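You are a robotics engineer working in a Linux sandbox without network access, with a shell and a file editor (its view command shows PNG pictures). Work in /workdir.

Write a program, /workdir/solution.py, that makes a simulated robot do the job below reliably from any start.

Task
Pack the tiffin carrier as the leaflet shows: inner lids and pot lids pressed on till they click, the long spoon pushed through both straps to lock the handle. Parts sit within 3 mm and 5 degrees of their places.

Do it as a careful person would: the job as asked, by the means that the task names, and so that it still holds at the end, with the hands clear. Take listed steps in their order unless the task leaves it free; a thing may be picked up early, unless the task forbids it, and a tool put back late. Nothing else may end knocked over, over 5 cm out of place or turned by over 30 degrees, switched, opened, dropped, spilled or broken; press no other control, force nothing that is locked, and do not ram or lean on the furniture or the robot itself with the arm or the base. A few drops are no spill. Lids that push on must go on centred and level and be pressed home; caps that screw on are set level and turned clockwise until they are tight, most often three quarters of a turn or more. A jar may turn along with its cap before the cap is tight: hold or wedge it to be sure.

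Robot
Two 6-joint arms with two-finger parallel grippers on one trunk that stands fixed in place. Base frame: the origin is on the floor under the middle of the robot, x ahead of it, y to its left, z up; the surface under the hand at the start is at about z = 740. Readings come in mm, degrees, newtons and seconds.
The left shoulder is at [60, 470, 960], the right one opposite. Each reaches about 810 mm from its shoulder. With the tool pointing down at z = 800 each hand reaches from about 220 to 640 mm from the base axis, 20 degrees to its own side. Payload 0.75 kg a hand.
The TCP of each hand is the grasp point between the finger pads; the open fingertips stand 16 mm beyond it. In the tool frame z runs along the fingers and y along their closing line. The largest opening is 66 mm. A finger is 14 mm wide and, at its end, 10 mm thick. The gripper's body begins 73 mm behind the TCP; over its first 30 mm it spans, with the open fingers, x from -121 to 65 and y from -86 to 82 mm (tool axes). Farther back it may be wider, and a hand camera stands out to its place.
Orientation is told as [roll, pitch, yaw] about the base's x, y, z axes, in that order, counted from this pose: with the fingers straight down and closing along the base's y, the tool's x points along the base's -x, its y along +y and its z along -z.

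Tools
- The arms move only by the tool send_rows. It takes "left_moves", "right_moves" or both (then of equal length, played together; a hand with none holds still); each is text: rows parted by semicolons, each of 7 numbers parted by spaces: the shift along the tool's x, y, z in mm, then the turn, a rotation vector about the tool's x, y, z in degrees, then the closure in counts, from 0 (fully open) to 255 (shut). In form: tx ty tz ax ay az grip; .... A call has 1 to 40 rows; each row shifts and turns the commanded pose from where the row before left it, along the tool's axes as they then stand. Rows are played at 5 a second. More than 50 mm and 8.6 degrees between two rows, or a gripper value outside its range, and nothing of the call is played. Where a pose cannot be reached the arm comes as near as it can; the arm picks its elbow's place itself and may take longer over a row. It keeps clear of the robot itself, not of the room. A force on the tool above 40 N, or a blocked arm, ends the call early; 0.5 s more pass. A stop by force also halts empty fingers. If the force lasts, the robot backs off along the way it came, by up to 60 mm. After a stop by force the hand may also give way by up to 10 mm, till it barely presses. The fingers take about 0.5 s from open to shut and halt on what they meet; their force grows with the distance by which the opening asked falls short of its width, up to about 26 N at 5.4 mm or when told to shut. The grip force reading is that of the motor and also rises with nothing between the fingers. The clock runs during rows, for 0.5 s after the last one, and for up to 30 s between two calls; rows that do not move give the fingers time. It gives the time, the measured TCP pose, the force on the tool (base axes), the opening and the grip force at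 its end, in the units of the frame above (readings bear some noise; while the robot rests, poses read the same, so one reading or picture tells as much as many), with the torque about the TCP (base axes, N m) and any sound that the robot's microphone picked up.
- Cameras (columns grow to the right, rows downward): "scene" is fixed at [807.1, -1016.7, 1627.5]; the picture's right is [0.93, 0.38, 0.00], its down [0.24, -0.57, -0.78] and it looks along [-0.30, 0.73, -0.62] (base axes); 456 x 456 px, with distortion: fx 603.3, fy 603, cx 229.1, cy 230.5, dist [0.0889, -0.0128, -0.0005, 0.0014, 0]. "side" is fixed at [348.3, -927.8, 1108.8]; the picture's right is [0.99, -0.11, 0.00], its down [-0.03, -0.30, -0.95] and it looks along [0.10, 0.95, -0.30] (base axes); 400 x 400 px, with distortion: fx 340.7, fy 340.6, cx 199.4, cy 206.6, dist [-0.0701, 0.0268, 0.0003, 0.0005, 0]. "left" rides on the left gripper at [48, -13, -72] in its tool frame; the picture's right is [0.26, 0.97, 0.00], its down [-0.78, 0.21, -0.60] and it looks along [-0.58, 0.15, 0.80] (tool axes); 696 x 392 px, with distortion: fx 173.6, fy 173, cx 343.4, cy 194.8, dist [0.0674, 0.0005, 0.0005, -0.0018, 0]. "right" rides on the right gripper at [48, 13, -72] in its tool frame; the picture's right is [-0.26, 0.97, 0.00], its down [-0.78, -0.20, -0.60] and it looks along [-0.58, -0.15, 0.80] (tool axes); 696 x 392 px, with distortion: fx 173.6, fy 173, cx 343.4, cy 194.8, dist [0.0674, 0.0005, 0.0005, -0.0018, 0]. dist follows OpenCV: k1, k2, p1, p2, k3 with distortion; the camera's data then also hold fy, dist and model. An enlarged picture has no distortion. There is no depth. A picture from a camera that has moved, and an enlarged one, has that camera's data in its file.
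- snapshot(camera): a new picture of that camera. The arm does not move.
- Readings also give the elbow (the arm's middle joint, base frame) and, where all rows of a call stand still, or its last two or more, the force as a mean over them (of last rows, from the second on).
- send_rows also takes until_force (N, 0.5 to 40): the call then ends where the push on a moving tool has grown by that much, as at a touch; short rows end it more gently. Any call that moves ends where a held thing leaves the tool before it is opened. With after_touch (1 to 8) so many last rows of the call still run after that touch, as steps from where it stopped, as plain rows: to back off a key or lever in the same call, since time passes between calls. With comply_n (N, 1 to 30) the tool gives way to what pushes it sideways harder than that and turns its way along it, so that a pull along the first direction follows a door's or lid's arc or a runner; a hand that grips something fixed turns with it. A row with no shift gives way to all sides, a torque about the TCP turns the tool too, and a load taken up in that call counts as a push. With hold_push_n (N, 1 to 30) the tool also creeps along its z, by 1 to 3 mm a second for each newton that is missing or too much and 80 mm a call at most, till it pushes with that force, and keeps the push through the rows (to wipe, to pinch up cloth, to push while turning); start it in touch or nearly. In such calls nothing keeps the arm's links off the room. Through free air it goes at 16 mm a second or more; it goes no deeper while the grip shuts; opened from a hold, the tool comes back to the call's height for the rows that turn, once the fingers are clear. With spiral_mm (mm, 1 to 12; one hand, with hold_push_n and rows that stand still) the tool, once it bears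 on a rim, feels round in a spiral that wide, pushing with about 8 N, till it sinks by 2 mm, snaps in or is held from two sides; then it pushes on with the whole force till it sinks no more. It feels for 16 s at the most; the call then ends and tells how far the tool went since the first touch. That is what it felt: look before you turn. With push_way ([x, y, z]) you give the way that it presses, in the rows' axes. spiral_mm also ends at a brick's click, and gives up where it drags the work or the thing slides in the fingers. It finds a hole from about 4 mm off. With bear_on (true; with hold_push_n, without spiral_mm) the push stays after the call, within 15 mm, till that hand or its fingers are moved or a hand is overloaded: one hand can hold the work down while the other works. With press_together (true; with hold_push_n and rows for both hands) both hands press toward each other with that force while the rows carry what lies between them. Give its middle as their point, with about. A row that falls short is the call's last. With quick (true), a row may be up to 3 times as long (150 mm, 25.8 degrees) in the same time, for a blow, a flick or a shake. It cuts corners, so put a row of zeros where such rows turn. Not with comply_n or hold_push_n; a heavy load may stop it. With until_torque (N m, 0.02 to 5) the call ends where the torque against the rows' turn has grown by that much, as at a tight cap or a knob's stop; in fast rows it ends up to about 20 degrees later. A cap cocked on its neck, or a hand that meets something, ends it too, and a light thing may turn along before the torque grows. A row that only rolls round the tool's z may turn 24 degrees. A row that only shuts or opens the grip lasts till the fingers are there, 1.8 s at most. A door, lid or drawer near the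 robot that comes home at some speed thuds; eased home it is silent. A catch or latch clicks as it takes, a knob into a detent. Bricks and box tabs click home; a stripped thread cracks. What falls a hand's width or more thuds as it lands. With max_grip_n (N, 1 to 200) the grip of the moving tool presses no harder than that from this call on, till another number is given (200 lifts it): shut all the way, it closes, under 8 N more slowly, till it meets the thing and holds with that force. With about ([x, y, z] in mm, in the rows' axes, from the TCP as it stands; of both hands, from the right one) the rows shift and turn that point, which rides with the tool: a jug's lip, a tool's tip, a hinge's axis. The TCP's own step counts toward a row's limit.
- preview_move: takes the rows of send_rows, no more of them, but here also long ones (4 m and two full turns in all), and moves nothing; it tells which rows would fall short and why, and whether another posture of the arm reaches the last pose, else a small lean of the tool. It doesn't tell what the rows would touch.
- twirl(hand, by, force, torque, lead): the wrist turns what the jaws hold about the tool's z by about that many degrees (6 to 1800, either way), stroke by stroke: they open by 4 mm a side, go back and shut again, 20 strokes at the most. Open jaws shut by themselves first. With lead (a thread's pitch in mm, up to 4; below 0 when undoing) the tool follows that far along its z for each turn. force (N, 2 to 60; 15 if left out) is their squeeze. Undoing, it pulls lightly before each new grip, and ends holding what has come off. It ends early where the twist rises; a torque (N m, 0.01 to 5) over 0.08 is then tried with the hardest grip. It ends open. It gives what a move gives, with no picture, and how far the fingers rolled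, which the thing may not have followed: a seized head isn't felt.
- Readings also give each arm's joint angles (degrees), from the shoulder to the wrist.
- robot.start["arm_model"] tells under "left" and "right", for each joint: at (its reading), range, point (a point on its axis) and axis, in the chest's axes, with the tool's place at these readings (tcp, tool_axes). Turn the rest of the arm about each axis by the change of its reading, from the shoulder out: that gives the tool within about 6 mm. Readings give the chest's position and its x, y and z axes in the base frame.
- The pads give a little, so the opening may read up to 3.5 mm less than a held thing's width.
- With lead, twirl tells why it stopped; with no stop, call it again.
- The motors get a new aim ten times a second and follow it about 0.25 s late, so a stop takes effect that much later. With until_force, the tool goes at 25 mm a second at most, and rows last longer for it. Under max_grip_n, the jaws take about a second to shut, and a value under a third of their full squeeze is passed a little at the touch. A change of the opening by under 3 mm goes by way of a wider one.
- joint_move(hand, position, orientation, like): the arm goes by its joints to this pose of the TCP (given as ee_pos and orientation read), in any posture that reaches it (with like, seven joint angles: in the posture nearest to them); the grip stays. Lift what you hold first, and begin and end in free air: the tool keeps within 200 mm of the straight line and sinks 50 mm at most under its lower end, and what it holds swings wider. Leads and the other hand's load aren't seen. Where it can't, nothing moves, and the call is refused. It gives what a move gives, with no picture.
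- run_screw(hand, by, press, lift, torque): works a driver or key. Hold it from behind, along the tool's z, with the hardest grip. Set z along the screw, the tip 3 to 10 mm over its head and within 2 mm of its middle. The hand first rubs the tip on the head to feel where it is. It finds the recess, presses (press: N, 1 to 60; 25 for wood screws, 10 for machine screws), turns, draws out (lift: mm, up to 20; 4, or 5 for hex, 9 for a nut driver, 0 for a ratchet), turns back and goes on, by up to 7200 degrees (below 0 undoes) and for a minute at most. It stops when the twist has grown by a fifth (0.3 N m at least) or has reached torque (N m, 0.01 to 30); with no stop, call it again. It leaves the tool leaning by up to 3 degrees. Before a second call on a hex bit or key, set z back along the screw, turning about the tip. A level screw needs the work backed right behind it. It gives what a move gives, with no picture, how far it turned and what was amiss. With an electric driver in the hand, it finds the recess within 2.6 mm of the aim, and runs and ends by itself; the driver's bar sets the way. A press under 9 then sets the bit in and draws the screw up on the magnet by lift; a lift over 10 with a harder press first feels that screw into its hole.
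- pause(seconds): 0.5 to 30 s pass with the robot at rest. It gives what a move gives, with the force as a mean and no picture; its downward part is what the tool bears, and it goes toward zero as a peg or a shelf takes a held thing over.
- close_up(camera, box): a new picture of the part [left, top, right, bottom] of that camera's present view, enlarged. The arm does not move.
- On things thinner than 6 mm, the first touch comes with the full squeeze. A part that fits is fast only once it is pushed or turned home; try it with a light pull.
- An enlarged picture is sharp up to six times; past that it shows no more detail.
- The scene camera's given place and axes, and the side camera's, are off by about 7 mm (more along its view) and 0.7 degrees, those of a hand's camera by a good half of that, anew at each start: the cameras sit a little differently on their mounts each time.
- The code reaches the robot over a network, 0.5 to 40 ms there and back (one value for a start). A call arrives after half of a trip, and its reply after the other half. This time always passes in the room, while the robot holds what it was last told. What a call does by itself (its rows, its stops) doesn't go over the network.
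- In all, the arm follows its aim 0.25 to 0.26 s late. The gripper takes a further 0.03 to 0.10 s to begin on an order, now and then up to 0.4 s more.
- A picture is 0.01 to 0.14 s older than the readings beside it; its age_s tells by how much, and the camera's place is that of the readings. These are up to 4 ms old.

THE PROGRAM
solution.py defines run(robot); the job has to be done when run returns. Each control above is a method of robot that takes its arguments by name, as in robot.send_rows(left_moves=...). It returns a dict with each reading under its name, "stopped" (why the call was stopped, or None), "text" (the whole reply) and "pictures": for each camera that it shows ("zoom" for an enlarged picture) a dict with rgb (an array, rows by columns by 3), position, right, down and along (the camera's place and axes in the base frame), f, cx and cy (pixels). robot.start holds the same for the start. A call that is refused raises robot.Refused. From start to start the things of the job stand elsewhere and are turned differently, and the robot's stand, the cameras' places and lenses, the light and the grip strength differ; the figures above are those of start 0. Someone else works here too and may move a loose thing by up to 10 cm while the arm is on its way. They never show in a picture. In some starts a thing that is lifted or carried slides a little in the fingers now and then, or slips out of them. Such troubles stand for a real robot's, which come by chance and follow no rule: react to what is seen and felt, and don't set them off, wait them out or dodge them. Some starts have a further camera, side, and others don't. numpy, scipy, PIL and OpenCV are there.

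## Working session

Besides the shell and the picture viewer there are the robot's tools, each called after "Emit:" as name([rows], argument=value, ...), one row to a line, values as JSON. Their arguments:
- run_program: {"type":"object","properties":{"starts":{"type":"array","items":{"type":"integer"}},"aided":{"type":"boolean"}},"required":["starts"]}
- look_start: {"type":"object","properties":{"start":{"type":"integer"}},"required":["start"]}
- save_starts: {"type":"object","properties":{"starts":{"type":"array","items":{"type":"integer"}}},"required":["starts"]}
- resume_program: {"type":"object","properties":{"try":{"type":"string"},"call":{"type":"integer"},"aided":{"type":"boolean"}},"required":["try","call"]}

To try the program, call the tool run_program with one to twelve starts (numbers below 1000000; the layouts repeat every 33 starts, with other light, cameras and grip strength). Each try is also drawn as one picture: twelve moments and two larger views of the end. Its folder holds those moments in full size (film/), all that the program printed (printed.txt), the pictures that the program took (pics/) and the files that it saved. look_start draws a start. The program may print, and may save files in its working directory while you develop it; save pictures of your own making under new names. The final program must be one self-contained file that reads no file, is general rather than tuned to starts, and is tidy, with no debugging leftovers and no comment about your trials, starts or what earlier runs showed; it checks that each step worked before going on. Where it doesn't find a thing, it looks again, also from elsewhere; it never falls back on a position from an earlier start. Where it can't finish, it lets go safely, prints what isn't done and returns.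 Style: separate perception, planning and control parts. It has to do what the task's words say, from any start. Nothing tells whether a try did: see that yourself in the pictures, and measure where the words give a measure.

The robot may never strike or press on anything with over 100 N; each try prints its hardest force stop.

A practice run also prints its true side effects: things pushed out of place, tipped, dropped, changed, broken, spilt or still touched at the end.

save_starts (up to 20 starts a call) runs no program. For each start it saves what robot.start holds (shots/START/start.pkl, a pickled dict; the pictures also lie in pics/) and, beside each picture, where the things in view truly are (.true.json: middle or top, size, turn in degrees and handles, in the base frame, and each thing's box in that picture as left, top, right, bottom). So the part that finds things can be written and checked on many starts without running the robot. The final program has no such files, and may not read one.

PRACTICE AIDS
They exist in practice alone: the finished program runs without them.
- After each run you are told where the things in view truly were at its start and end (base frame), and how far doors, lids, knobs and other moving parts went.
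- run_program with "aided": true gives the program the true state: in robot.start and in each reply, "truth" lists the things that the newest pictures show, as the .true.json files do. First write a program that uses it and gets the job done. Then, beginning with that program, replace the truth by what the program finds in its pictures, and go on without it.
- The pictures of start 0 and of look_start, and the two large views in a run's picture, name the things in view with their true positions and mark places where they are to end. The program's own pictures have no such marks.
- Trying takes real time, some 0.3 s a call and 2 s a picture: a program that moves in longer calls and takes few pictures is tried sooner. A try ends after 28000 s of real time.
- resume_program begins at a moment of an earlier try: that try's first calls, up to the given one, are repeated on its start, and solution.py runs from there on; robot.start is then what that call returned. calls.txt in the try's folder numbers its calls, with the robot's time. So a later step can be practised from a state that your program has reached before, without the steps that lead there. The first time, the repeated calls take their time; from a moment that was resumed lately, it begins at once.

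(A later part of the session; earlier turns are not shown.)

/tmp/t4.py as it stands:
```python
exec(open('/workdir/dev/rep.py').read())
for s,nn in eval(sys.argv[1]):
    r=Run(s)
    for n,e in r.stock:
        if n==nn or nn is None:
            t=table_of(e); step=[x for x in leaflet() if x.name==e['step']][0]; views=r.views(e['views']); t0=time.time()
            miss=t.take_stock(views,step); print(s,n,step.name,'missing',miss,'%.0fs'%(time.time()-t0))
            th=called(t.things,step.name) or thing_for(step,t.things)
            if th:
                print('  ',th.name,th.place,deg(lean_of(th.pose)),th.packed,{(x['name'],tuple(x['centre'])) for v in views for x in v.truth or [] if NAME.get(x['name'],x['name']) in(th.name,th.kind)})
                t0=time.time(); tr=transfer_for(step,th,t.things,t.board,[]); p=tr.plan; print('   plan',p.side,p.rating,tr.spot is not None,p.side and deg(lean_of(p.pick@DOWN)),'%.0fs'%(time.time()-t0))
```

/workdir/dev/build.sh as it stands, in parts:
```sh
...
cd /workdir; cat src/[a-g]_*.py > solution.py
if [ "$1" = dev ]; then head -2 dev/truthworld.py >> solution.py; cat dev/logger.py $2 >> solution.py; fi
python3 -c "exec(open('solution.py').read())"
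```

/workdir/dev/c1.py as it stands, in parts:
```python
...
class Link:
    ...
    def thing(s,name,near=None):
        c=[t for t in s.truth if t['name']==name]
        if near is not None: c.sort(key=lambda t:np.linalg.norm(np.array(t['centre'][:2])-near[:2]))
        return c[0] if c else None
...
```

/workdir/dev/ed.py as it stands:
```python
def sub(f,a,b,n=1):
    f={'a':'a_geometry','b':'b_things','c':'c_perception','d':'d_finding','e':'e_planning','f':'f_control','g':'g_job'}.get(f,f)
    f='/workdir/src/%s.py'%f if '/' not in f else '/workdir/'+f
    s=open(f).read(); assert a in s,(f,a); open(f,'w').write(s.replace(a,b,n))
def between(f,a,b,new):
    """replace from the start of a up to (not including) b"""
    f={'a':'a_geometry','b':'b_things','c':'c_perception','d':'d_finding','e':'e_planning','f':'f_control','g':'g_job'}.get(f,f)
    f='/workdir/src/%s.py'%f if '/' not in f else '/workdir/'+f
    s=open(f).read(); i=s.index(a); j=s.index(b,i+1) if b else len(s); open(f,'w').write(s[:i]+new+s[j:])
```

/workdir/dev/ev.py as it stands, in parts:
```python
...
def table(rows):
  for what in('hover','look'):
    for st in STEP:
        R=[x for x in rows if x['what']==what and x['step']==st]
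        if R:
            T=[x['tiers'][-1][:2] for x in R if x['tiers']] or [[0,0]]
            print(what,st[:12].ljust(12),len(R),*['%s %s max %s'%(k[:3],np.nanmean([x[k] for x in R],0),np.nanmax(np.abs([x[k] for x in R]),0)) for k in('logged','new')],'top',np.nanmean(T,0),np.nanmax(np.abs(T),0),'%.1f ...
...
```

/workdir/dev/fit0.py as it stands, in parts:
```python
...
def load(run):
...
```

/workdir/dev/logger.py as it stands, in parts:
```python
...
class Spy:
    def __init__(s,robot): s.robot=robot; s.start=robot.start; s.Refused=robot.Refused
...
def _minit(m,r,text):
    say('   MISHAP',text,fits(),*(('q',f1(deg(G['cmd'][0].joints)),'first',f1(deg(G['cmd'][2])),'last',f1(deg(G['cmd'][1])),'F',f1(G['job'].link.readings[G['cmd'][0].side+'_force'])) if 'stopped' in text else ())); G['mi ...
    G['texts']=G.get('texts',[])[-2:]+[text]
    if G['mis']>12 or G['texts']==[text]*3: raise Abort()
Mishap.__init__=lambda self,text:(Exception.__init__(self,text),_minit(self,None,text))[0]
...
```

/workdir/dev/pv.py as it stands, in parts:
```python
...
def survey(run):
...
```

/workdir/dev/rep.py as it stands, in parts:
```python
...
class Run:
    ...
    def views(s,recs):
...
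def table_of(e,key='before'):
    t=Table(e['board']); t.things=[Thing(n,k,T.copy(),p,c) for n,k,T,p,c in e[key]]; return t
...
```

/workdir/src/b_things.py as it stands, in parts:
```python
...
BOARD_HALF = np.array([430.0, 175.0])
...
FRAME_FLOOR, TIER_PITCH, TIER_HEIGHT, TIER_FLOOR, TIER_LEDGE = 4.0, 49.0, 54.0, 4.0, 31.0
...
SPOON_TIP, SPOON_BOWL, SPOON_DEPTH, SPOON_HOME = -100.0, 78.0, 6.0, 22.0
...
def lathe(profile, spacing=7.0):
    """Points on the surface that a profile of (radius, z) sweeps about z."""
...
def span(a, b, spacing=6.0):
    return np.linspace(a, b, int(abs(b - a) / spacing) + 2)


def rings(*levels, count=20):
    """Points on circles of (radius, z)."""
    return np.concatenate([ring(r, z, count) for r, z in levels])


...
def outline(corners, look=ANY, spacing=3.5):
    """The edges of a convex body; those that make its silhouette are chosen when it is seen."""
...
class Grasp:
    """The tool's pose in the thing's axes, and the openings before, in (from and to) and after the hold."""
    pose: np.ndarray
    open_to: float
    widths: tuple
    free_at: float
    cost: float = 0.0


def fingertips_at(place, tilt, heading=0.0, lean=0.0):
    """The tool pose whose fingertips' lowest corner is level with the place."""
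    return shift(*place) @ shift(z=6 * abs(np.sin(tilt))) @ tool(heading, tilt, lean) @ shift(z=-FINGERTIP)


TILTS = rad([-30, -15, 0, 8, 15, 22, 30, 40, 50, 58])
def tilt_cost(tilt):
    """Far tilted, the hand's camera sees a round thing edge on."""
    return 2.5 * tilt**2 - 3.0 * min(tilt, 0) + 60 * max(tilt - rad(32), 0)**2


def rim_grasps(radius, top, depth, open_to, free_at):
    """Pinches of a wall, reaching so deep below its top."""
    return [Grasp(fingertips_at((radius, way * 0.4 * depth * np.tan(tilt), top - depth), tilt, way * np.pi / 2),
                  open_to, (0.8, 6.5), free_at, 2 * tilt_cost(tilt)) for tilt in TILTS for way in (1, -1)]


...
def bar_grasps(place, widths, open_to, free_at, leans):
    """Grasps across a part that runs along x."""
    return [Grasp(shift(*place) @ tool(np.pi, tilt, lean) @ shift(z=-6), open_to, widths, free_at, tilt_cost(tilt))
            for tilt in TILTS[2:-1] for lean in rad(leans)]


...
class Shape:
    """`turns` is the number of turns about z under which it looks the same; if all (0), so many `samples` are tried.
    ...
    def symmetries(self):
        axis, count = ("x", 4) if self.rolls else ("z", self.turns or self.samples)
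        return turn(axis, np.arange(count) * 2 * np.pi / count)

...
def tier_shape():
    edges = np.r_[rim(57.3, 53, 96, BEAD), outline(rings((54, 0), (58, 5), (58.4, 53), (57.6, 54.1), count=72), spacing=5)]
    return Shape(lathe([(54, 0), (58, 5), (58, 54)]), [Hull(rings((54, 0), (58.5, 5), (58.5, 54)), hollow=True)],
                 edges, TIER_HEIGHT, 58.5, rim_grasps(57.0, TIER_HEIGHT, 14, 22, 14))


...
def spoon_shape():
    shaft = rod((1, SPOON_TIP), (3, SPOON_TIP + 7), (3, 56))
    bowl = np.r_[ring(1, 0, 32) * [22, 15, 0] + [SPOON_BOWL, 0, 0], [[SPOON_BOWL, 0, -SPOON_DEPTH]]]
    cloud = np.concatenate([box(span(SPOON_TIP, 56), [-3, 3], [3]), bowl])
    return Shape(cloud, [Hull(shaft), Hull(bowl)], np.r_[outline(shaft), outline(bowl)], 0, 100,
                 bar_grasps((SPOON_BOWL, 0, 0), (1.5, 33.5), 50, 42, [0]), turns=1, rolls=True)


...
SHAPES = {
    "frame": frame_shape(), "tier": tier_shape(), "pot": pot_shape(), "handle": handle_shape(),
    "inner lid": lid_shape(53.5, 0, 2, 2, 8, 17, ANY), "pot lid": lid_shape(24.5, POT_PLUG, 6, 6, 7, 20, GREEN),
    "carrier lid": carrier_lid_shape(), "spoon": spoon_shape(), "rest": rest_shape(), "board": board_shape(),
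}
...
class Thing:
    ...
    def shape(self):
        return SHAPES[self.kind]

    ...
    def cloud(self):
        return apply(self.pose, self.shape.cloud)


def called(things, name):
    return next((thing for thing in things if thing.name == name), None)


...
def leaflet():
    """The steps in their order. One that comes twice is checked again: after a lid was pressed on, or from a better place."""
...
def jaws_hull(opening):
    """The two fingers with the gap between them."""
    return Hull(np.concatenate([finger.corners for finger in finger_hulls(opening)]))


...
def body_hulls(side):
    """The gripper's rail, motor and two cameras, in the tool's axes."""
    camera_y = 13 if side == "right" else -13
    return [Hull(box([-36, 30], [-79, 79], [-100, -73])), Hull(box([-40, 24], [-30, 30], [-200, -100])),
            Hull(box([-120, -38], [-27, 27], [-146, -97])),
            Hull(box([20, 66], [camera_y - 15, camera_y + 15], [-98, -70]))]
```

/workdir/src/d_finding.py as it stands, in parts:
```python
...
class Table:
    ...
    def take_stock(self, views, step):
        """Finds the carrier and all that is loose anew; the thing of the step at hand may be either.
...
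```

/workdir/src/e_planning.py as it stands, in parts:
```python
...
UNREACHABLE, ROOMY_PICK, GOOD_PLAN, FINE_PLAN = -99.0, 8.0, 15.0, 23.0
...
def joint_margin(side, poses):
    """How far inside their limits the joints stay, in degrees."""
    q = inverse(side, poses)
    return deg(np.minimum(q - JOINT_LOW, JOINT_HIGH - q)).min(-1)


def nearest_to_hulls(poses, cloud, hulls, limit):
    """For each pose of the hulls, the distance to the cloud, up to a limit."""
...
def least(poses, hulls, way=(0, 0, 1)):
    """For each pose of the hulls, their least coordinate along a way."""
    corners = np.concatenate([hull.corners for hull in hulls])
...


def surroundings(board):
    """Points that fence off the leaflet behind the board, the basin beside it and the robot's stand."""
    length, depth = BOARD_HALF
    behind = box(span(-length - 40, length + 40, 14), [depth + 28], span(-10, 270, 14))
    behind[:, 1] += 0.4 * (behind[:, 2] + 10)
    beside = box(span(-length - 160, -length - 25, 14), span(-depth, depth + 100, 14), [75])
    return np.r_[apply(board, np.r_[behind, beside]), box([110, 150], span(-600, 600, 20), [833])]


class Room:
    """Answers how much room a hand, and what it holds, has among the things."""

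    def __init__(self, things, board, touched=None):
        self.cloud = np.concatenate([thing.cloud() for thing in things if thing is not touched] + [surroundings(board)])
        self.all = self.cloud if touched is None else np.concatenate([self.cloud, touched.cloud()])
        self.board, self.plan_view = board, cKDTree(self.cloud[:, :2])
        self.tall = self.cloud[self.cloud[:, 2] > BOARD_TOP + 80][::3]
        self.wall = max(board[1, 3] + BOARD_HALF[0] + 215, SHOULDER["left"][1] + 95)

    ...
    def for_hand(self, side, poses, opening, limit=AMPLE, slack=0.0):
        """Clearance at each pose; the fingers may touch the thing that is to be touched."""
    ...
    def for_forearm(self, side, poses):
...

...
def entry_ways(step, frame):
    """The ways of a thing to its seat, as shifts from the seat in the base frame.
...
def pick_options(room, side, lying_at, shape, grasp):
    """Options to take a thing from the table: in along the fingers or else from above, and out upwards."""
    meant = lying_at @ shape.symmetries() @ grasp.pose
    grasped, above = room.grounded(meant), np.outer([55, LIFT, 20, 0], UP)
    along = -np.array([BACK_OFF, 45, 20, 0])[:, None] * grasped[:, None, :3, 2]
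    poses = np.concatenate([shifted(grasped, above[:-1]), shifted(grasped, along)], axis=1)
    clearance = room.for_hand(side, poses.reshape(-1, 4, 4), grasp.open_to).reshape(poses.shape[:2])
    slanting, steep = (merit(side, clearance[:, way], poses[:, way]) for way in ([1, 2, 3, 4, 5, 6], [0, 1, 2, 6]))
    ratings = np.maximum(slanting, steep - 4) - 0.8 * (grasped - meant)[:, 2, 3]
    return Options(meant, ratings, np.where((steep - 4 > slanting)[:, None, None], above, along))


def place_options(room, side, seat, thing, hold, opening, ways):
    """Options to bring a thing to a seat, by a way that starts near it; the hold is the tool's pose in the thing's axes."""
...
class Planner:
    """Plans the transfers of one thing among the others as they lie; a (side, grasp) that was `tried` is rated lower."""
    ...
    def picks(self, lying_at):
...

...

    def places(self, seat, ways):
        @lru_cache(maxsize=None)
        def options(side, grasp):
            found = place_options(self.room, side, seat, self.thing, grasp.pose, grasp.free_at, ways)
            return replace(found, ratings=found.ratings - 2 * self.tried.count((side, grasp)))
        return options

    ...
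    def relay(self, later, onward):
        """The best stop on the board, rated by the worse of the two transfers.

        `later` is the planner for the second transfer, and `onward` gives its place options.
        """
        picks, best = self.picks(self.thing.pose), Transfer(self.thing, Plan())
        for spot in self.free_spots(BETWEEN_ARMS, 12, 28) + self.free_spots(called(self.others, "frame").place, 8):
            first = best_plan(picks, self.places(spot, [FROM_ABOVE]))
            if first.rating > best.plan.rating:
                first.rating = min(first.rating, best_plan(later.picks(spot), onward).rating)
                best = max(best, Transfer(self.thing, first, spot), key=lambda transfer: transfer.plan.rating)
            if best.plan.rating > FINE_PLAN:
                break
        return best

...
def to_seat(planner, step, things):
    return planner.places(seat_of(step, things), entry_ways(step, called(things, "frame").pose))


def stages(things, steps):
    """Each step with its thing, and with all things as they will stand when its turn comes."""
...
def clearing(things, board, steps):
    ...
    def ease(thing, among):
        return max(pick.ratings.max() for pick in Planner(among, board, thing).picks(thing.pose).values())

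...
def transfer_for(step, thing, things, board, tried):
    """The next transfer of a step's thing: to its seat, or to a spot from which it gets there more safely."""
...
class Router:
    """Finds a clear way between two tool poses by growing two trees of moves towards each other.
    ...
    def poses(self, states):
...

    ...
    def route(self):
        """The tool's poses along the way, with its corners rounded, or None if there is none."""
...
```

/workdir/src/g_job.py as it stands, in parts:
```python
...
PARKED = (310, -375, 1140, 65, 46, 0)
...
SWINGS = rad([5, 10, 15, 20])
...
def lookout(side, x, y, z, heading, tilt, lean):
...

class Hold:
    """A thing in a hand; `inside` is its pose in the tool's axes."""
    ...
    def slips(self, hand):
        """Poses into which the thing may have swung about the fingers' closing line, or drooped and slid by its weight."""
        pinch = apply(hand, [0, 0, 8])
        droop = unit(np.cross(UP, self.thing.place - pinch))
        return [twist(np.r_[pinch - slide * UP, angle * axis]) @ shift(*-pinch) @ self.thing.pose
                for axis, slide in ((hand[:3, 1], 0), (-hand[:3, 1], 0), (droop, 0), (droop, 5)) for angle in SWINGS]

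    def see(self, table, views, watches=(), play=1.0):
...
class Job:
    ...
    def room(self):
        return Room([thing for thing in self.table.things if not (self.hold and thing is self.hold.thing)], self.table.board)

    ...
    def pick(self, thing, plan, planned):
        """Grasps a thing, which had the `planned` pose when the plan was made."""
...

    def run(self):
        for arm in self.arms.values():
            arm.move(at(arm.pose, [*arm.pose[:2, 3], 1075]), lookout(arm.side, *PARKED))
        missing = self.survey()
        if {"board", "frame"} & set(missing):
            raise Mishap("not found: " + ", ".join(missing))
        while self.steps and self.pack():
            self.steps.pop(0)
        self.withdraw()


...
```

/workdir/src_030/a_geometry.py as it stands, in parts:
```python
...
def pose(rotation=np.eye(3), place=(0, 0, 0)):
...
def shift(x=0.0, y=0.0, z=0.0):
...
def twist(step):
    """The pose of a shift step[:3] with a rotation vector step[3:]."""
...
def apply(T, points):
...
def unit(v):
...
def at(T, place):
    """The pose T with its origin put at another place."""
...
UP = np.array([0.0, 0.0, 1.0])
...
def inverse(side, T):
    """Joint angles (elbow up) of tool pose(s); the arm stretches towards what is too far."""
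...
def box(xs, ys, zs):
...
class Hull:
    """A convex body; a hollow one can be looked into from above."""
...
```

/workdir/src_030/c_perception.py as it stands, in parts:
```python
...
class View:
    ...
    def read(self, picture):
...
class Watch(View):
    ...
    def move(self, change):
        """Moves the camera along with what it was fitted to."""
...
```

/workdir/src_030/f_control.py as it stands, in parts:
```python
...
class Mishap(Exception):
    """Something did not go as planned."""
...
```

```bash
cd /workdir; cp -r src src_031; cat > /tmp/ed1.py <<'E'
exec(open('/workdir/dev/ed.py').read())
sub('g','''    def run(self):
        for arm in self.arms.values():
            arm.move(at(arm.pose, [*arm.pose[:2, 3], 1075]), lookout(arm.side, *PARKED))
        missing = self.survey()
        if {"board", "frame"} & set(missing):
            raise Mishap("not found: " + ", ".join(missing))
''','''    def begin(self):
        """Takes the hands away from the walls and then up over the frame, and finds the things."""
        for _ in range(3):
            try:
                for arm in self.arms.values():
                    x, y, z = np.clip(arm.pose[:3, 3], [0, -400, 0], [np.inf, 400, np.inf])
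                    arm.move(at(arm.pose, [x, y, z]), at(arm.pose, [x, y, max(z, 1075)]), lookout(arm.side, *PARKED))
                self.table = None
                if not {"board", "frame"} & set(self.survey()):
                    return
            except Mishap as mishap:
                print(mishap)
        raise Mishap("the board and the frame were not found")

    def run(self):
        self.begin()
''')
sub('b','''def rim_grasps(radius, top, depth, open_to, free_at):
    """Pinches of a wall, reaching so deep below its top."""
    return [Grasp(fingertips_at((radius, way * 0.4 * depth * np.tan(tilt), top - depth), tilt, way * np.pi / 2),
                  open_to, (0.8, 6.5), free_at, 2 * tilt_cost(tilt)) for tilt in TILTS for way in (1, -1)]
''','''def rim_grasps(radius, top, depth, open_to, free_at, tilts=TILTS, skew=0.0):
    """Pinches of a wall, reaching so deep below its top. A skew one reaches farther, and swings the thing round as it shuts."""
    return [Grasp(fingertips_at((radius, 0, top - depth), tilt, way * (np.pi / 2 + skew))
                  @ shift(*0.4 * depth * np.tan(tilt) * np.array([-np.cos(tilt), 0, np.sin(tilt)])),
                  open_to, (0.8, 6.5), free_at, 2 * tilt_cost(tilt) + 20 * skew) for tilt in tilts for way in (1, -1)]
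''')
sub('b','''    return Shape(lathe([(54, 0), (58, 5), (58, 54)]), [Hull(rings((54, 0), (58.5, 5), (58.5, 54)), hollow=True)],
                 edges, TIER_HEIGHT, 58.5, rim_grasps(57.0, TIER_HEIGHT, 14, 22, 14))
''','''    far = [grasp for skew in rad([20, 40]) for grasp in rim_grasps(57.0, TIER_HEIGHT, 14, 40, 22, TILTS[-1:], skew)]
    return Shape(lathe([(54, 0), (58, 5), (58, 54)]), [Hull(rings((54, 0), (58.5, 5), (58.5, 54)), hollow=True)],
                 edges, TIER_HEIGHT, 58.5, rim_grasps(57.0, TIER_HEIGHT, 14, 22, 14) + far)
''')
sub('e','''        `later` is the planner for the second transfer, and `onward` gives its place options.
''','''        `later` is the planner for the second transfer, and `onward` gives its place options. An awkward
        grasp counts less against the first, which needs no precision.
''')
sub('e','''            if first.rating > best.plan.rating:
                first.rating = min(''','''            first.rating += max(first.grasp.cost - 16, 0) if first.grasp else 0
            if first.rating > best.plan.rating:
                first.rating = min(''')
sub('dev/logger.py',"G['texts']==[text]*3:","G['texts']==[text]*3 and 'on purpose' not in text:")
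E
python3 /tmp/ed1.py; dev/build.sh dev; cat dev/pv.py | head -20; OMP_NUM_THREADS=1 python3 - <<'E'
import sys
exec(''.join(open('/workdir/src_031/'+f).read() for f in('a_geometry.py','b_things.py'))); old=[g.pose for g in SHAPES['tier'].grasps+SHAPES['pot'].grasps]
exec(''.join(open('/workdir/src/'+f).read() for f in('a_geometry.py','b_things.py'))); new=[g.pose for g in SHAPES['tier'].grasps[:20]+SHAPES['pot'].grasps]
print(np.abs(np.array(old)-np.array(new)).max())
for g in SHAPES['tier'].grasps[18:]: print(g.cost,np.round(apply(g.pose,[0,0,16]),1),np.round(g.pose[:3,2],2))
E
OMP_NUM_THREADS=1 python3 /tmp/t4.py "[('031_start97',124)]"
```

```text
import sys,time; sys.path.insert(0,'/workdir/dev')
from data import *
from scipy.optimize import least_squares
exec(''.join(open('/workdir/'+f).read() for f in ['src/a_geometry.py','src/b_things.py','src/c_perception.py','src/d_finding.py','src/e_planning.py','src/f_control.py','src/g_job.py','dev/truthworld.py']))
np.set_printoptions(precision=1,suppress=True,linewidth=200)
def toolpose(r,h): return pose(Rotation.from_euler('xyz',r[h+'_orientation'],degrees=True).as_matrix()@DOWN[:3,:3],r[h+'_ee_pos'])
def survey(run):
    log,pics=load(run); st=log[0][2]
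    def told(h):
        m0=inv(toolpose(st,h))@camera_pose(st['pictures'][h])
        return m0@twist(np.median([untwist(inv(m0)@inv(toolpose(p['read'],h))@camera_pose(p)) for p in pics if p['cam']==h],0))
    models={h:ArmModel(h,told(h)) for h in('left','right')}
    V={h:[View(p,models[h],p['read'][h+'_grip_width']) for p in pics if p['cam']==h and 'dist' not in p][:11] for h in models}
    truth={(t['name'],tuple(t['centre'])):t for p in pics+[st] for t in p['truth'] or []}
    return models,V,list(truth.values())
def draw(view,matches=(),k=1,hulls=False):
    im=(255*cv2.cvtColor(view.lab,cv2.COLOR_Lab2BGR).clip(0,1)**.8).astype(np.uint8); im=cv2.resize(im,None,fx=k,fy=k,interpolation=cv2.INTER_CUBIC)
    for m in matches:
        if m.view is view:
            ok=((np.abs(m.offsets)<2)&(m.strengths>.25)).any(1)
8.881784197001252e-16
29.83423009391025 [57.   9.  45.1] [ 0.    0.85 -0.53]
29.83423009391025 [57.  -9.  45.1] [ 0.   -0.85 -0.53]
36.81554710188757 [53.9  8.4 45.1] [-0.29  0.8  -0.53]
36.81554710188757 [53.9 -8.4 45.1] [-0.29 -0.8  -0.53]
43.796864109864885 [51.2  6.9 45.1] [-0.55  0.65 -0.53]
43.796864109864885 [51.2 -6.9 45.1] [-0.55 -0.65 -0.53]
031_start97 124 dal tier missing [] 19s
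   dal tier [764.3 114.5 741.4] 0.7861100640973189 False {('dal tier', (763.0, 111.0, 767.0))}
   plan None -99.0 False None 0s
```

```bash
cd /workdir; cat > /tmp/t5.py <<'E'
exec(open('/workdir/dev/rep.py').read())
r=Run('031_start97'); e=[e for n,e in r.stock if n==124][0]
t=table_of(e); step=[x for x in leaflet() if x.name==e['step']][0]; t.take_stock(r.views(e['views']),step)
pickle.dump((t.board,[(x.name,x.kind,x.pose,x.packed,x.closed) for x in t.things]),open('/tmp/s97.pkl','wb'))
E
OMP_NUM_THREADS=1 python3 /tmp/t5.py; cat > /tmp/t6.py <<'E'
exec(open('/workdir/dev/rep.py').read())
board,st=pickle.load(open('/tmp/s97.pkl','rb')); things=[Thing(*s) for s in st]
print(board[:3,3],[(x.name,np.round(x.place)) for x in things])
th=called(things,'dal tier'); room=Room(things,board,th)
for g in th.shape.grasps[16:]:
    P=th.pose@th.shape.symmetries()@g.pose; m=joint_margin('left',P); k=m.argmax(); T=P[k:k+1]
    print(round(g.cost),m[k].round(1),deg(inverse('left',T[0])),T[0,:3,3],'fing',nearest_to_hulls(T,room.cloud,[jaws_hull(40)],20),'body',nearest_to_hulls(T,room.all,body_hulls('left'),20),least(T,body_hulls('left'))-750,room.for_forearm('left',T), pick_options(room,'left',th.pose,th.shape,g).ratings.max())
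E
OMP_NUM_THREADS=1 python3 /tmp/t6.py
```

```text
[461.6 -28.9 750. ] [('rice tier', array([418., -29., 755.])), ('frame', array([416., -29., 751.])), ('rasam tier', array([593., 332., 750.])), ('dal tier', array([764., 115., 741.])), ('empty tier', array([ 402., -190.,  752.])), ('carrier lid', array([572., -28., 751.])), ('inner lid', array([385., 310., 752.])), ('inner lid', array([432., 123., 752.])), ('pot lid', array([ 428., -304.,  752.])), ('pot lid', array([ 605., -413.,  751.])), ('cashew pot', array([ 513., -413.,  751.])), ('spice pot', array([ 518., -304.,  751.])), ('rest', array([314.,  -4., 752.])), ('spoon', array([314., -21., 771.])), ('handle', array([ 338., -330.,  751.]))]
16 -24.7 [ -34.1   81.    11.3   44.6  114.2 -114.9] [821.5 108.2 796. ] fing [20] body [14] [39.1] [72.2] -99.0
16 -24.7 [-14.7  81.1  11.3 -48.7  77.4  82. ] [821.5 119.4 796.2] fing [20] body [14] [41.9] [65.8] -99.0
30 -24.7 [ -34.9   82.5   11.3   51.9  117.1 -113.2] [821.5 109.2 794.7] fing [20] body [18] [24.5] [86.7] -99.0
30 -24.7 [-13.5  82.8  11.3 -57.3  76.5  86. ] [821.5 118.4 794.9] fing [20] body [19] [27.3] [78.] -99.0
37 -5.2 [-27.7  72.2  35.6 -33.9  18.3  39.6] [711.6  88.3 794.7] fing [-23] body [-8] [26.6] [92.8] -99.0
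37 -5.1 [-27.4  72.1  35.8  44.9  21.6 -51.7] [750.  170.7 795.7] fing [-17] body [-4] [27.] [91.7] -99.0
44 -1.8 [-22.7  68.8  42.6 -59.   26.5  72. ] [704.5 117.3 795.1] fing [-21] body [-11] [27.2] [79.7] -99.0
44 -0.4 [-28.9  67.4  45.6  57.3  19.4 -65.5] [731.4 164.  795.7] fing [-26] body [10] [26.9] [107.9] -99.0
```

```bash
cd /workdir; OMP_NUM_THREADS=1 python3 - <<'E'
import pickle,glob,re,numpy as np,json
for n in range(33):
    T={}
    for f in glob.glob(f'shots/{n}/pics/*.true.json'):
        t=json.load(open(f)); t=t if isinstance(t,list) else t.get('things',t)
        for x in t: T[x['name']]=x
    fr=np.array(T['carrier frame']['centre']); L=[x for k,x in T.items() if 'leaflet' in k]
    d=lambda k: (np.array(T[k]['centre'])[:2]).astype(int).tolist() if k in T else None
    sh=lambda k,y: int(np.hypot(T[k]['centre'][0]-60,T[k]['centre'][1]-y)) if k in T else None
    print(n,fr[:2],[(np.array(x['centre'])-fr*[1,1,0],x.get('size'),x.get('yaw')) for x in L], 'dal',d('dal tier'),sh('dal tier',470),'rasam',sh('rasam tier',470),'rice',sh('rice tier',-470),'lid',sh('carrier lid',470))
E
```

```text
0 [415.  20.] [] dal [585, 168] 605 rasam 581 rice 590 lid 680
1 [465. 120.] [] dal [707, 269] 677 rasam 557 rice 690 lid 647
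2 [460. -27.] [] dal [596, 132] 633 rasam 591 rice 603 lid 745
3 [415.  20.] [] dal [550, 180] 569 rasam 548 rice 590 lid 680
4 [465. 120.] [] dal [668, 287] 634 rasam 570 rice 690 lid 660
5 [465.  70.] [] dal [716, 264] 687 rasam 527 rice 660 lid 688
6 [465.  70.] [] dal [668, 228] 654 rasam 517 rice 660 lid 673
7 [465.  20.] [] dal [600, 180] 612 rasam 521 rice 632 lid 718
8 [415. -80.] [] dal [606, 73] 675 rasam 527 rice 541 lid 750
9 [465.  70.] [] dal [600, 230] 590 rasam 579 rice 660 lid 688
10 [465. -30.] [] dal [590, 129] 630 rasam 628 rice 620 lid 759
11 [415.  70.] [] dal [609, 221] 602 rasam 585 rice 644 lid 648
12 [465. -30.] [] dal [648, 112] 688 rasam 536 rice 608 lid 750
13 [415.  70.] [] dal [627, 211] 623 rasam 571 rice 609 lid 648
14 [411. -26.] [] dal [639, 150] 661 rasam 495 rice 570 lid 706
15 [465. -30.] [] dal [674, 125] 704 rasam 596 rice 608 lid 757
16 [415.  20.] [] dal [653, 155] 671 rasam 583 rice 590 lid 680
17 [415.  70.] [] dal [550, 230] 545 rasam 491 rice 620 lid 648
18 [415. -30.] [] dal [550, 130] 596 rasam 524 rice 564 lid 714
19 [465.  70.] [] dal [647, 227] 635 rasam 558 rice 660 lid 688
20 [415.  20.] [] dal [550, 180] 569 rasam 609 rice 590 lid 680
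21 [415. -30.] [] dal [631, 121] 669 rasam 615 rice 564 lid 714
22 [422.  78.] [] dal [614, 201] 615 rasam 582 rice 620 lid 648
23 [426.  -2.] [] dal [621, 207] 619 rasam 500 rice 590 lid 663
24 [415.  20.] [] dal [474, 183] 503 rasam 538 rice 590 lid 694
25 [415.  20.] [] dal [607, 180] 619 rasam 545 rice 590 lid 680
26 [415.  20.] [] dal [595, 180] 608 rasam 590 rice 576 lid 680
27 [415.  70.] [] dal [599, 225] 592 rasam 525 rice 655 lid 648
28 [465.  70.] [] dal [676, 273] 646 rasam 545 rice 660 lid 688
29 [415.  20.] [] dal [575, 176] 593 rasam 495 rice 590 lid 680
30 [465. -30.] [] dal [600, 130] 638 rasam 609 rice 608 lid 739
31 [415. -30.] [] dal [670, 129] 698 rasam 550 rice 564 lid 714
32 [415.  70.] [] dal [583, 246] 568 rasam 488 rice 589 lid 648
```

```bash
cd /workdir; cat > /tmp/t7.py <<'E'
exec(open('/workdir/dev/rep.py').read())
for place in [(764,114,740),(793,201,740),(750,121,740),(770,129,740),(800,264,740)]:
    print(place,int(np.hypot(place[0]-60,place[1]-470)))
    for tilt in (40,45,50,54,58,64):
        row=[]
        for skew in (0,20,30,40,50,60):
            row.append(max(joint_margin('left',shift(*place)@SHAPES['tier'].symmetries()@g.pose).max() for g in rim_grasps(57,54,14,40,22,[rad(tilt)],rad(skew))))
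        print('  ',tilt,np.round(row,1))
E
OMP_NUM_THREADS=1 python3 /tmp/t7.py; python3 -c "
import pickle;s=pickle.load(open('/workdir/shots/0/start.pkl','rb'));m=s['arm_model']['left'];print([(j['range']) for j in m['joints']] if 'joints' in m else m)"
```

```text
(764, 114, 740) 788
   40 [-24.7 -24.7 -24.7 -24.7 -24.7 -14.3]
   45 [-24.7 -24.7 -24.7  -9.2  -3.2  -1.2]
   50 [-24.7 -15.1  -5.1  -2.1  -0.2   1.4]
   54 [-24.7  -6.5  -3.   -0.6   0.5   1.2]
   58 [-24.7  -5.   -2.3  -0.4   0.6   1. ]
   64 [-13.6  -4.7  -2.4  -1.   -0.1   0.8]
(793, 201, 740) 780
   40 [-24.7 -24.7 -24.7 -19.1  -7.9  -3.1]
   45 [-24.7 -24.7  -7.9  -2.1   0.3   1.8]
   50 [-24.7  -5.   -1.8   0.7   2.1   1.9]
   54 [-24.7  -3.   -0.6   1.1   2.2   2.7]
   58 [-10.   -2.2  -0.1   1.4   2.4   2.8]
   64 [-8.7 -2.4 -0.5  0.8  1.7  2.1]
(750, 121, 740) 773
   40 [-24.7 -24.7 -14.1  -5.1  -0.5   1.2]
   45 [-24.7  -6.9  -1.4   1.1   2.8   4.2]
   50 [-23.6  -1.5   1.1   2.9   4.1   4.8]
   54 [-7.6 -0.2  1.6  2.5  3.3  3.6]
   58 [-5.8 -0.4  1.4  2.6  3.3  3.6]
   64 [-5.4 -0.8  0.7  1.8  2.5  2.7]
(770, 129, 740) 787
   40 [-24.7 -24.7 -24.7 -24.7 -24.7 -12.3]
   45 [-24.7 -24.7 -21.1  -7.6  -2.8  -0.8]
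   50 [-24.7 -12.7  -4.5  -1.7   0.1   1.5]
   54 [-24.7  -5.8  -2.5  -0.3   1.1   1.9]
   58 [-24.7  -4.4  -1.8  -1.   -1.   -0.6]
   64 [-12.6  -4.3  -3.1  -2.2  -1.5  -0.5]
(800, 264, 740) 768
   40 [-24.7 -24.7  -6.5  -0.5   1.5   2.9]
   45 [-24.7  -2.5   0.6   2.8   4.3   5.2]
   50 [-10.2   0.3   2.7   3.3   3.7   3.9]
   54 [-5.1  0.6  2.3  3.5  4.2  4.4]
   58 [-3.8  0.9  2.4  3.5  4.2  4.3]
   64 [-4.3  0.2  1.7  2.7  3.2  3.4]
{'at': [52.23, 18.03, 0.0, 77.5, -0.03, 85.44, 52.03], 'range': [[-175.0, 175.0], [-104.0, 70.0], [0.0, 0.0], [2.0, 178.0], [-175.0, 175.0], [-105.0, 126.0], [-175.0, 175.0]], 'point': [[60.0, 470.0, -48.0], [60.0, 470.0, 0.0], [60.0, 470.0, 0.0], [151.6, 351.8, 266.8], [273.5, 194.5, 247.6], [334.5, 115.8, 237.9], [333.4, 117.2, 133.2]], 'axis': [[0.0, 0.0, -1.0], [0.7905, 0.6125, 0.0], [0.0, 0.0, 0.0], [0.7905, 0.6125, 0.0], [-0.6096, 0.7868, 0.0964], [0.7905, 0.6125, 0.0004], [0.0101, -0.0137, 0.9999]], 'slides': [False, False, False, False, False, False, False], 'tcp': [332.5, 118.5, 38.2], 'tool_axes': [[-1.0, 0.0026, 0.0093], [0.0027, 0.9999, 0.0137], [-0.0093, 0.0137, -0.9999]]}
```

```bash
cd /workdir; cat > /tmp/ed2.py <<'E'
exec(open('/workdir/dev/ed.py').read())
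sub('b','''    """The tool's pose in the thing's axes, and the openings before, in (from and to) and after the hold."""
''','''    """The tool's pose in the thing's axes, and the openings before, in (from and to) and after the hold.

    For a last resort, the joints may `overreach` their usual bounds by some degrees.
    """
''')
sub('b','''    cost: float = 0.0
''','''    cost: float = 0.0
    overreach: float = 0.0
''')
sub('b','''    far = [grasp for skew in rad([20, 40]) for grasp in rim_grasps(57.0, TIER_HEIGHT, 14, 40, 22, TILTS[-1:], skew)]
''','''    far = [replace(grasp, overreach=2) for skew in rad([20, 38])
           for grasp in rim_grasps(57.0, TIER_HEIGHT, 11, 44, 22, rad([54]), skew)]
''')
sub('b','2 * tilt_cost(tilt) + 20 * skew)','2 * tilt_cost(tilt) + 30 * skew)')
sub('e','''def surroundings(board):
    """Points that fence off the leaflet behind the board, the basin beside it and the robot's stand."""
    length, depth = BOARD_HALF
    behind = box(span(-length - 40, length + 40, 14), [depth + 28], span(-10, 270, 14))
''','''def surroundings(board, touched=None):
    """Points that fence off the leaflet behind the board and what is to be touched, the basin beside it and the robot's stand."""
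    length, depth = BOARD_HALF
    farthest = max(depth, apply(inv(board), touched.place)[1]) if touched else depth
    behind = box(span(-length - 40, length + 40, 14), [farthest + 28], span(-10, 270, 14))
''')
sub('e','+ [surroundings(board)])','+ [surroundings(board, touched)])')
sub('e','''room.for_hand(side, poses.reshape(-1, 4, 4), grasp.open_to).reshape(poses.shape[:2])
    slanting''','''room.for_hand(side, poses.reshape(-1, 4, 4), grasp.open_to, slack=grasp.overreach).reshape(poses.shape[:2])
    slanting''')
sub('g','''        """Poses into which the thing may have swung about the fingers' closing line, or drooped and slid by its weight."""
        pinch = apply(hand, [0, 0, 8])
        droop = unit(np.cross(UP, self.thing.place - pinch))
        return [twist(np.r_[pinch - slide * UP, angle * axis]) @ shift(*-pinch) @ self.thing.pose
                for axis, slide in ((hand[:3, 1], 0), (-hand[:3, 1], 0), (droop, 0), (droop, 5)) for angle in SWINGS]
''','''        """Poses into which the thing may have swung about the fingers' closing line or into it, or drooped and slid."""
        pinch, closing = apply(hand, [0, 0, 8]), hand[:3, 1]
        droop = unit(np.cross(UP, self.thing.place - pinch))
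        ways = [(closing, 0), (-closing, 0), (droop, 0), (droop, 5)]
        ways += [(2 * np.sign(np.cross(droop, closing)[2] * (droop @ closing)) * -UP, 0)] * bool(self.grasp.overreach)
        return [twist(np.r_[pinch - slide * UP, angle * axis]) @ shift(*-pinch) @ self.thing.pose
                for axis, slide in ways for angle in SWINGS]
''')
E
python3 /tmp/ed2.py; cat >> /tmp/t6.py <<'E'
step=leaflet()[1]
for place in [th.place.copy(),(793,180,740),(750,121,740),(720,200,740),(700,140,740)]:
    th.pose=shift(*place); t0=time.time(); tr=transfer_for(step,th,things,board,[]); p=tr.plan
    print(place,p.side,round(p.rating,1),tr.spot is not None and tr.spot[:3,3],p.side and (round(p.grasp.cost),deg(inverse(p.side,p.pick)),p.pick_way[0]),'%.0fs'%(time.time()-t0))
    if p.side:
        A=shift(*p.pick_way[0])@p.pick; print('  route',Router(Room(things,board),'left',lookout('left',*PARKED),A,44).route() is not None)
        h=Hold.__new__(Hold); h.thing=th; h.grasp=p.grasp; print('  in hand',apply(inv(p.pick),th.place),[apply(inv(p.pick),T[:3,3]) for T in h.slips(p.pick)[16:]])
        if tr.spot is not None: print('  carry',Router(Room([x for x in things if x is not th],board),'left',shift(z=38)@p.pick,shift(z=38)@p.place,3,(th.shape,inv(p.pick)@th.pose)).route() is not None)
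E
OMP_NUM_THREADS=1 python3 /tmp/t6.py | tail -22
```

```text
33 -5.8 [-27.8  72.8  31.5 -23.1  24.7  28.9] [709.8  89.7 798.4] fing [20] body [20] [37.] [169.] -99.0
33 -5.6 [-27.3  72.6  31.8  32.8  27.  -39.7] [747.8 171.1 799.4] fing [20] body [20] [37.3] [174.3] -99.0
42 -0.3 [-26.   67.3  42.6 -36.1  21.6  44.2] [703.2 108.5 798.7] fing [20] body [20] [37.3] [186.1] 8.026188767979715
42 -0.4 [-25.7  67.4  42.4  21.7  18.  -24.7] [738.4 169.4 799.5] fing [20] body [20] [37.5] [188.9] 11.743989626932745
[764.3 114.5 741.4] left 9.3 [567.5 115.1 750. ] (42, array([-29.1,  67.6,  42.5,  44.7,  24.4, -54.8]), array([-64.1,   9. ,  47. ])) 2s
  route True
  in hand [ 21.6 -44.9  67.6] [array([ 26.5, -50.4,  60.9]), array([ 31.9, -54.4,  53.5]), array([ 37.6, -56.7,  45.6]), array([ 43.5, -57.2,  37.5])]
  carry False
(793, 180, 740) left 9.8 [567.5 115.1 750. ] (42, array([-25.5,  68.8,  40.3,  49.3,  29.6, -62.4]), array([-64.7,  -2.3,  47. ])) 2s
  route True
  in hand [ 21.6 -44.9  67.6] [array([ 26.5, -50.4,  60.9]), array([ 31.9, -54.4,  53.5]), array([ 37.6, -56.7,  45.6]), array([ 43.5, -57.2,  37.5])]
  carry False
(750, 121, 740) left 10.4 [567.5 115.1 750. ] (33, array([-30.5,  67.8,  42.2,  52.6,  31.1, -67.4]), array([-64.7,   0. ,  47. ])) 3s
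  route True
  in hand [ 30.8 -53.6  55. ] [array([ 36.5, -56.2,  47.2]), array([ 42.3, -57.1,  39.2]), array([ 48.1, -56.3,  31.2]), array([ 53.8, -53.8,  23.4])]
  carry False
(720, 200, 740) left 20.1 False (5, array([-21. ,  59.6,  52. , -31.7,  36.4,  49.4]), array([-33.1,  39.4,  61.3])) 1s
  route True
  in hand [31.8 57.  46.6] []
(700, 140, 740) left 19.4 False (5, array([-27.4,  61.4,  48.4, -25.5,  35.1,  39. ]), array([-33.1,  39.4,  61.3])) 1s
  route True
  in hand [31.8 57.  46.6] []
```

```bash
cd /workdir; cat > /tmp/ed3.py <<'E'
exec(open('/workdir/dev/ed.py').read())
sub('e','''def surroundings(board, touched=None):
    """Points that fence off the leaflet behind the board and what is to be touched, the basin beside it and the robot's stand."""
    length, depth = BOARD_HALF
    farthest = max(depth, apply(inv(board), touched.place)[1]) if touched else depth
    behind = box(span(-length - 40, length + 40, 14), [farthest + 28], span(-10, 270, 14))
''','''def surroundings(board, things):
    """Points that fence off the leaflet behind the board and the things, the basin beside it and the robot's stand."""
    length, depth = BOARD_HALF
    behind = box(span(-length - 40, length + 40, 14), [depth + 28], span(-10, 270, 14))
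    for thing in things:
        along, back, _ = apply(inv(board), thing.place)
        if back > depth + 15:
            near = np.abs(behind[:, 0] - along) < thing.shape.radius + 70
            behind[near, 1] = np.maximum(behind[near, 1], back + thing.shape.radius + 15)
''')
sub('e','''    def __init__(self, things, board, touched=None):
        self.cloud = np.concatenate([thing.cloud() for thing in things if thing is not touched] + [surroundings(board, touched)])
''','''    def __init__(self, things, board, touched=None, held=None):
        clouds = [thing.cloud() for thing in things if thing not in (touched, held)]
        self.cloud = np.concatenate(clouds + [surroundings(board, things)])
''')
sub('g','''        return Room([thing for thing in self.table.things if not (self.hold and thing is self.hold.thing)], self.table.board)''','''        return Room(self.table.things, self.table.board, held=self.hold and self.hold.thing)''')
sub('g','''        """Poses into which the thing may have swung about the fingers' closing line or into it, or drooped and slid."""''','''        """Poses into which the thing may have swung about the fingers' closing line, drooped and slid, or swung round."""''')
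sub('g','''        ways = [(closing, 0), (-closing, 0), (droop, 0), (droop, 5)]
        ways += [(2 * np.sign(np.cross(droop, closing)[2] * (droop @ closing)) * -UP, 0)] * bool(self.grasp.overreach)
''','''        ways = [(closing, 0), (-closing, 0), (droop, 0), (droop, 5)] + [(2 * UP, 0), (-2 * UP, 0)] * bool(self.grasp.overreach)
''')
E
python3 /tmp/ed3.py; sed -i "s/Room(\[x for x in things if x is not th\],board)/Room(things,board,held=th)/" /tmp/t6.py;  OMP_NUM_THREADS=1 python3 /tmp/t6.py | tail -18 | cut -c1-200; grep -n "Room(" src/*.py dev/logger.py dev/plan2.py; grep -A4 "pick spoon" runs/031_start76/log.txt | tail -12; tail -8 runs/031_start76/log.txt | cut -c1-600
```

```text
[764.3 114.5 741.4] left 7.4 [567.5 115.1 750. ] (42, array([-29.1,  67.6,  42.5,  44.7,  24.4, -54.8]), array([-64.1,   9. ,  47. ])) 3s
  route True
  in hand [ 21.6 -44.9  67.6] [array([ 17.4, -38.1,  73.5]), array([ 13.9, -30.1,  78.3]), array([ 11.2, -21.1,  81.9]), array([  9.6, -11.6,  84.3]), array([ 26.5, -50.4,  60.9]), array([ 31.9, -54.4
  carry True
(793, 180, 740) left 9.8 [567.5 115.1 750. ] (42, array([-25.5,  68.8,  40.3,  49.3,  29.6, -62.4]), array([-64.7,  -2.3,  47. ])) 2s
  route True
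  in hand [ 21.6 -44.9  67.6] [array([ 17.4, -38.1,  73.5]), array([ 13.9, -30.1,  78.3]), array([ 11.2, -21.1,  81.9]), array([  9.6, -11.6,  84.3]), array([ 26.5, -50.4,  60.9]), array([ 31.9, -54.4
  carry True
(750, 121, 740) left 10.4 [567.5 115.1 750. ] (33, array([-30.5,  67.8,  42.2,  52.6,  31.1, -67.4]), array([-64.7,   0. ,  47. ])) 2s
  route True
  in hand [ 30.8 -53.6  55. ] [array([ 25.5, -49.3,  62.3]), array([ 20.8, -43.5,  68.8]), array([ 16.6, -36.4,  74.5]), array([ 13.3, -28.2,  79.1]), array([ 36.5, -56.2,  47.2]), array([ 42.3, -57.1
  carry True
(720, 200, 740) left 20.1 False (5, array([-21. ,  59.6,  52. , -31.7,  36.4,  49.4]), array([-33.1,  39.4,  61.3])) 1s
  route True
  in hand [31.8 57.  46.6] []
(700, 140, 740) left 19.4 False (5, array([-27.4,  61.4,  48.4, -25.5,  35.1,  39. ]), array([-33.1,  39.4,  61.3])) 1s
  route True
  in hand [31.8 57.  46.6] []
src/e_planning.py:214:        self.room, self.tried = Room(things, board, thing), tried
src/e_planning.py:219:        room = Room(self.others + [thing], self.board, thing)
src/g_job.py:96:        return Room(self.table.things, self.table.board, held=self.hold and self.hold.thing)
[948 1393]    MISHAP no hand can bring the spoon to its place 
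[985 1458] survey missing [] board (508.9 -30.9) l(-0.8 0.0 -0.6 1.9 -0.2 3.9)(-3.6 -0.1 -5.5) r(-0.3 0.1 -0.3 0.3 2.7 1.6)(-6.4 5.0 1.3)
[985 1458]     rice tier(463.9 -31.1 754.5) frame(464.0 -31.1 750.5) rasam tier(463.9 -29.7 852.5) dal tier(463.9 -30.2 803.5) dal tier's inner lid(460.5 -30.8 832.3)^5 empty tier(463.9 -29.4 901.5) rasam tier's inner lid(464.6 -29.4 889.3)^4 cashew pot(464.7 -58.0 905.6) spice pot's lid(462.7 -3.6 927.4) cashew pot's lid(464.6 -57.2 927.6) spice pot(462.5 -3.5 905.7) carrier lid(464.8 -30.3 950.5) handle(464.9 -30.8 977.9) rest(352.5 -4.1 750.2) spoon(343.2 20.1 762.7)^13
[985 1458]    MISHAP no hand can bring the spoon to its place 2935/72
[1019 1538] survey missing [] board (508.9 -30.9) l(-0.8 0.0 -0.6 1.9 -0.2 3.9)(-3.6 -0.1 -5.5) r(-0.3 0.1 -0.3 0.3 2.7 1.6)(-6.4 5.0 1.3)
[1019 1538]     rice tier(464.3 -30.8 754.3) frame(464.4 -30.9 750.3) rasam tier(464.2 -29.6 852.3) dal tier(464.2 -30.0 803.3) dal tier's inner lid(460.9 -30.6 832.1)^5 empty tier(464.1 -29.3 901.3) rasam tier's inner lid(464.8 -29.3 889.1)^4 cashew pot(465.0 -58.0 905.4) spice pot's lid(462.8 -3.6 927.2) cashew pot's lid(464.8 -57.1 927.4) spice pot(462.7 -3.4 905.5) carrier lid(465.0 -30.3 950.3) handle(465.0 -30.8 977.7) rest(352.6 -4.1 750.0) spoon(343.0 20.4 764.2)^15
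[1019 1538]    MISHAP no hand can bring the spoon to its place 2963/71
[1019 1538] end cpu 393
```

```bash
cd /workdir; cat > /tmp/ed4.py <<'E'
exec(open('/workdir/dev/ed.py').read())
sub('b','''    return Shape(cloud, [Hull(shaft), Hull(bowl)], np.r_[outline(shaft), outline(bowl)], 0, 100,
                 bar_grasps((SPOON_BOWL, 0, 0), (1.5, 33.5), 50, 42, [0]), turns=1, rolls=True)
''','''    by_shaft = [replace(grasp, cost=grasp.cost + 8, seats=False) for grasp in bar_grasps((20, 0, 0), (1.5, 8), 22, 16, [0])[:5]]
    return Shape(cloud, [Hull(shaft), Hull(bowl)], np.r_[outline(shaft), outline(bowl)], 0, 100,
                 bar_grasps((SPOON_BOWL, 0, 0), (1.5, 33.5), 50, 42, [0]) + by_shaft, turns=1, rolls=True)
''')
sub('b','''    For a last resort, the joints may `overreach` their usual bounds by some degrees.
''','''    One that `seats` nothing is a last resort to bring the thing to a free spot; for it, the joints may pass their usual bounds.
''')
sub('b','    overreach: float = 0.0\n','    seats: bool = True\n')
sub('b','replace(grasp, overreach=2)','replace(grasp, seats=False)')
sub('b','2 * tilt_cost(tilt) + 30 * skew)','2 * tilt_cost(tilt))')
sub('b','''    far = [replace(grasp, seats=False) for skew in rad([20, 38])
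           for grasp in rim_grasps(57.0, TIER_HEIGHT, 11, 44, 22, rad([54]), skew)]
''','''    far = [replace(grasp, cost=12 + skew / 4, seats=False) for skew in (20, 38)
           for grasp in rim_grasps(57.0, TIER_HEIGHT, 11, 44, 22, rad([54]), rad(skew))]
''')
sub('e','slack=grasp.overreach)','slack=0 if grasp.seats else 2)')
sub('g','* bool(self.grasp.overreach)','* (not self.grasp.seats)')
sub('e',''' and `onward` gives its place options. An awkward
        grasp counts less against the first, which needs no precision.
''',''' and `onward` gives its place options.
''')
sub('e','''            first.rating += max(first.grasp.cost - 16, 0) if first.grasp else 0
''','')
sub('e','''    def places(self, seat, ways):
        @lru_cache(maxsize=None)
        def options(side, grasp):
            found = place_options(self.room, side, seat, self.thing, grasp.pose, grasp.free_at, ways)
            return replace(found, ratings=found.ratings - 2 * self.tried.count((side, grasp)))
''','''    def places(self, seat, ways, final=False):
        @lru_cache(maxsize=None)
        def options(side, grasp):
            found = place_options(self.room, side, seat, self.thing, grasp.pose, grasp.free_at, ways)
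            drawback = 2 * self.tried.count((side, grasp)) - UNREACHABLE * (final and not grasp.seats)
            return replace(found, ratings=found.ratings - drawback)
''')
sub('e','entry_ways(step, called(things, "frame").pose))\n\n\ndef stages','entry_ways(step, called(things, "frame").pose), final=True)\n\n\ndef stages')
sub('e','''        return max(pick.ratings.max() for pick in Planner(among, board, thing).picks(thing.pose).values())''','''        return max(pick.ratings.max() for (_, grasp), pick in Planner(among, board, thing).picks(thing.pose).items() if grasp.seats)''')
E
python3 /tmp/ed4.py; OMP_NUM_THREADS=1 python3 /tmp/t6.py | tail -18 | grep -v "in hand" | cut -c1-200; cat > /tmp/t8.py <<'E'
exec(open('/workdir/dev/rep.py').read())
r=Run('031_start76'); t=table_of(r.stock[-1][1]); step=leaflet()[-1]; th=called(t.things,'spoon'); print(th.pose)
t0=time.time(); tr=transfer_for(step,th,t.things,t.board,[]); p=tr.plan
print(p.side,round(p.rating,1),tr.spot is not None and tr.spot[:3,3],p.side and (round(p.grasp.cost),deg(inverse(p.side,p.pick)),p.pick_way[0],p.pick,p.place),'%.0fs'%(time.time()-t0))
if tr.spot is not None:
    th.pose=tr.spot; tr=transfer_for(step,th,t.things,t.board,[]); print(tr.plan.side,tr.plan.rating,tr.spot)
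E
OMP_NUM_THREADS=1 python3 /tmp/t8.py
```

```text
[764.3 114.5 741.4] left 1.9 [567.5 115.1 750. ] (22, array([-29.1,  67.6,  42.5,  44.7,  24.4, -54.8]), array([-64.1,   9. ,  47. ])) 2s
  route True
  carry True
(793, 180, 740) left 4.3 [567.5 115.1 750. ] (22, array([-25.5,  68.8,  40.3,  49.3,  29.6, -62.4]), array([-64.7,  -2.3,  47. ])) 2s
  route True
  carry True
(750, 121, 740) left 9.4 [567.5 115.1 750. ] (17, array([-30.5,  67.8,  42.2,  52.6,  31.1, -67.4]), array([-64.7,   0. ,  47. ])) 3s
  route True
  carry True
(720, 200, 740) left 20.1 False (5, array([-21. ,  59.6,  52. , -31.7,  36.4,  49.4]), array([-33.1,  39.4,  61.3])) 1s
  route True
(700, 140, 740) left 19.4 False (5, array([-27.4,  61.4,  48.4, -25.5,  35.1,  39. ]), array([-33.1,  39.4,  61.3])) 1s
  route True
[[ -0.3   0.9  -0.2 343.2]
 [ -0.9  -0.3  -0.2  20.1]
 [ -0.2   0.1   1.  762.7]
 [  0.    0.    0.    1. ]]
None -99.0 False None 0s
```

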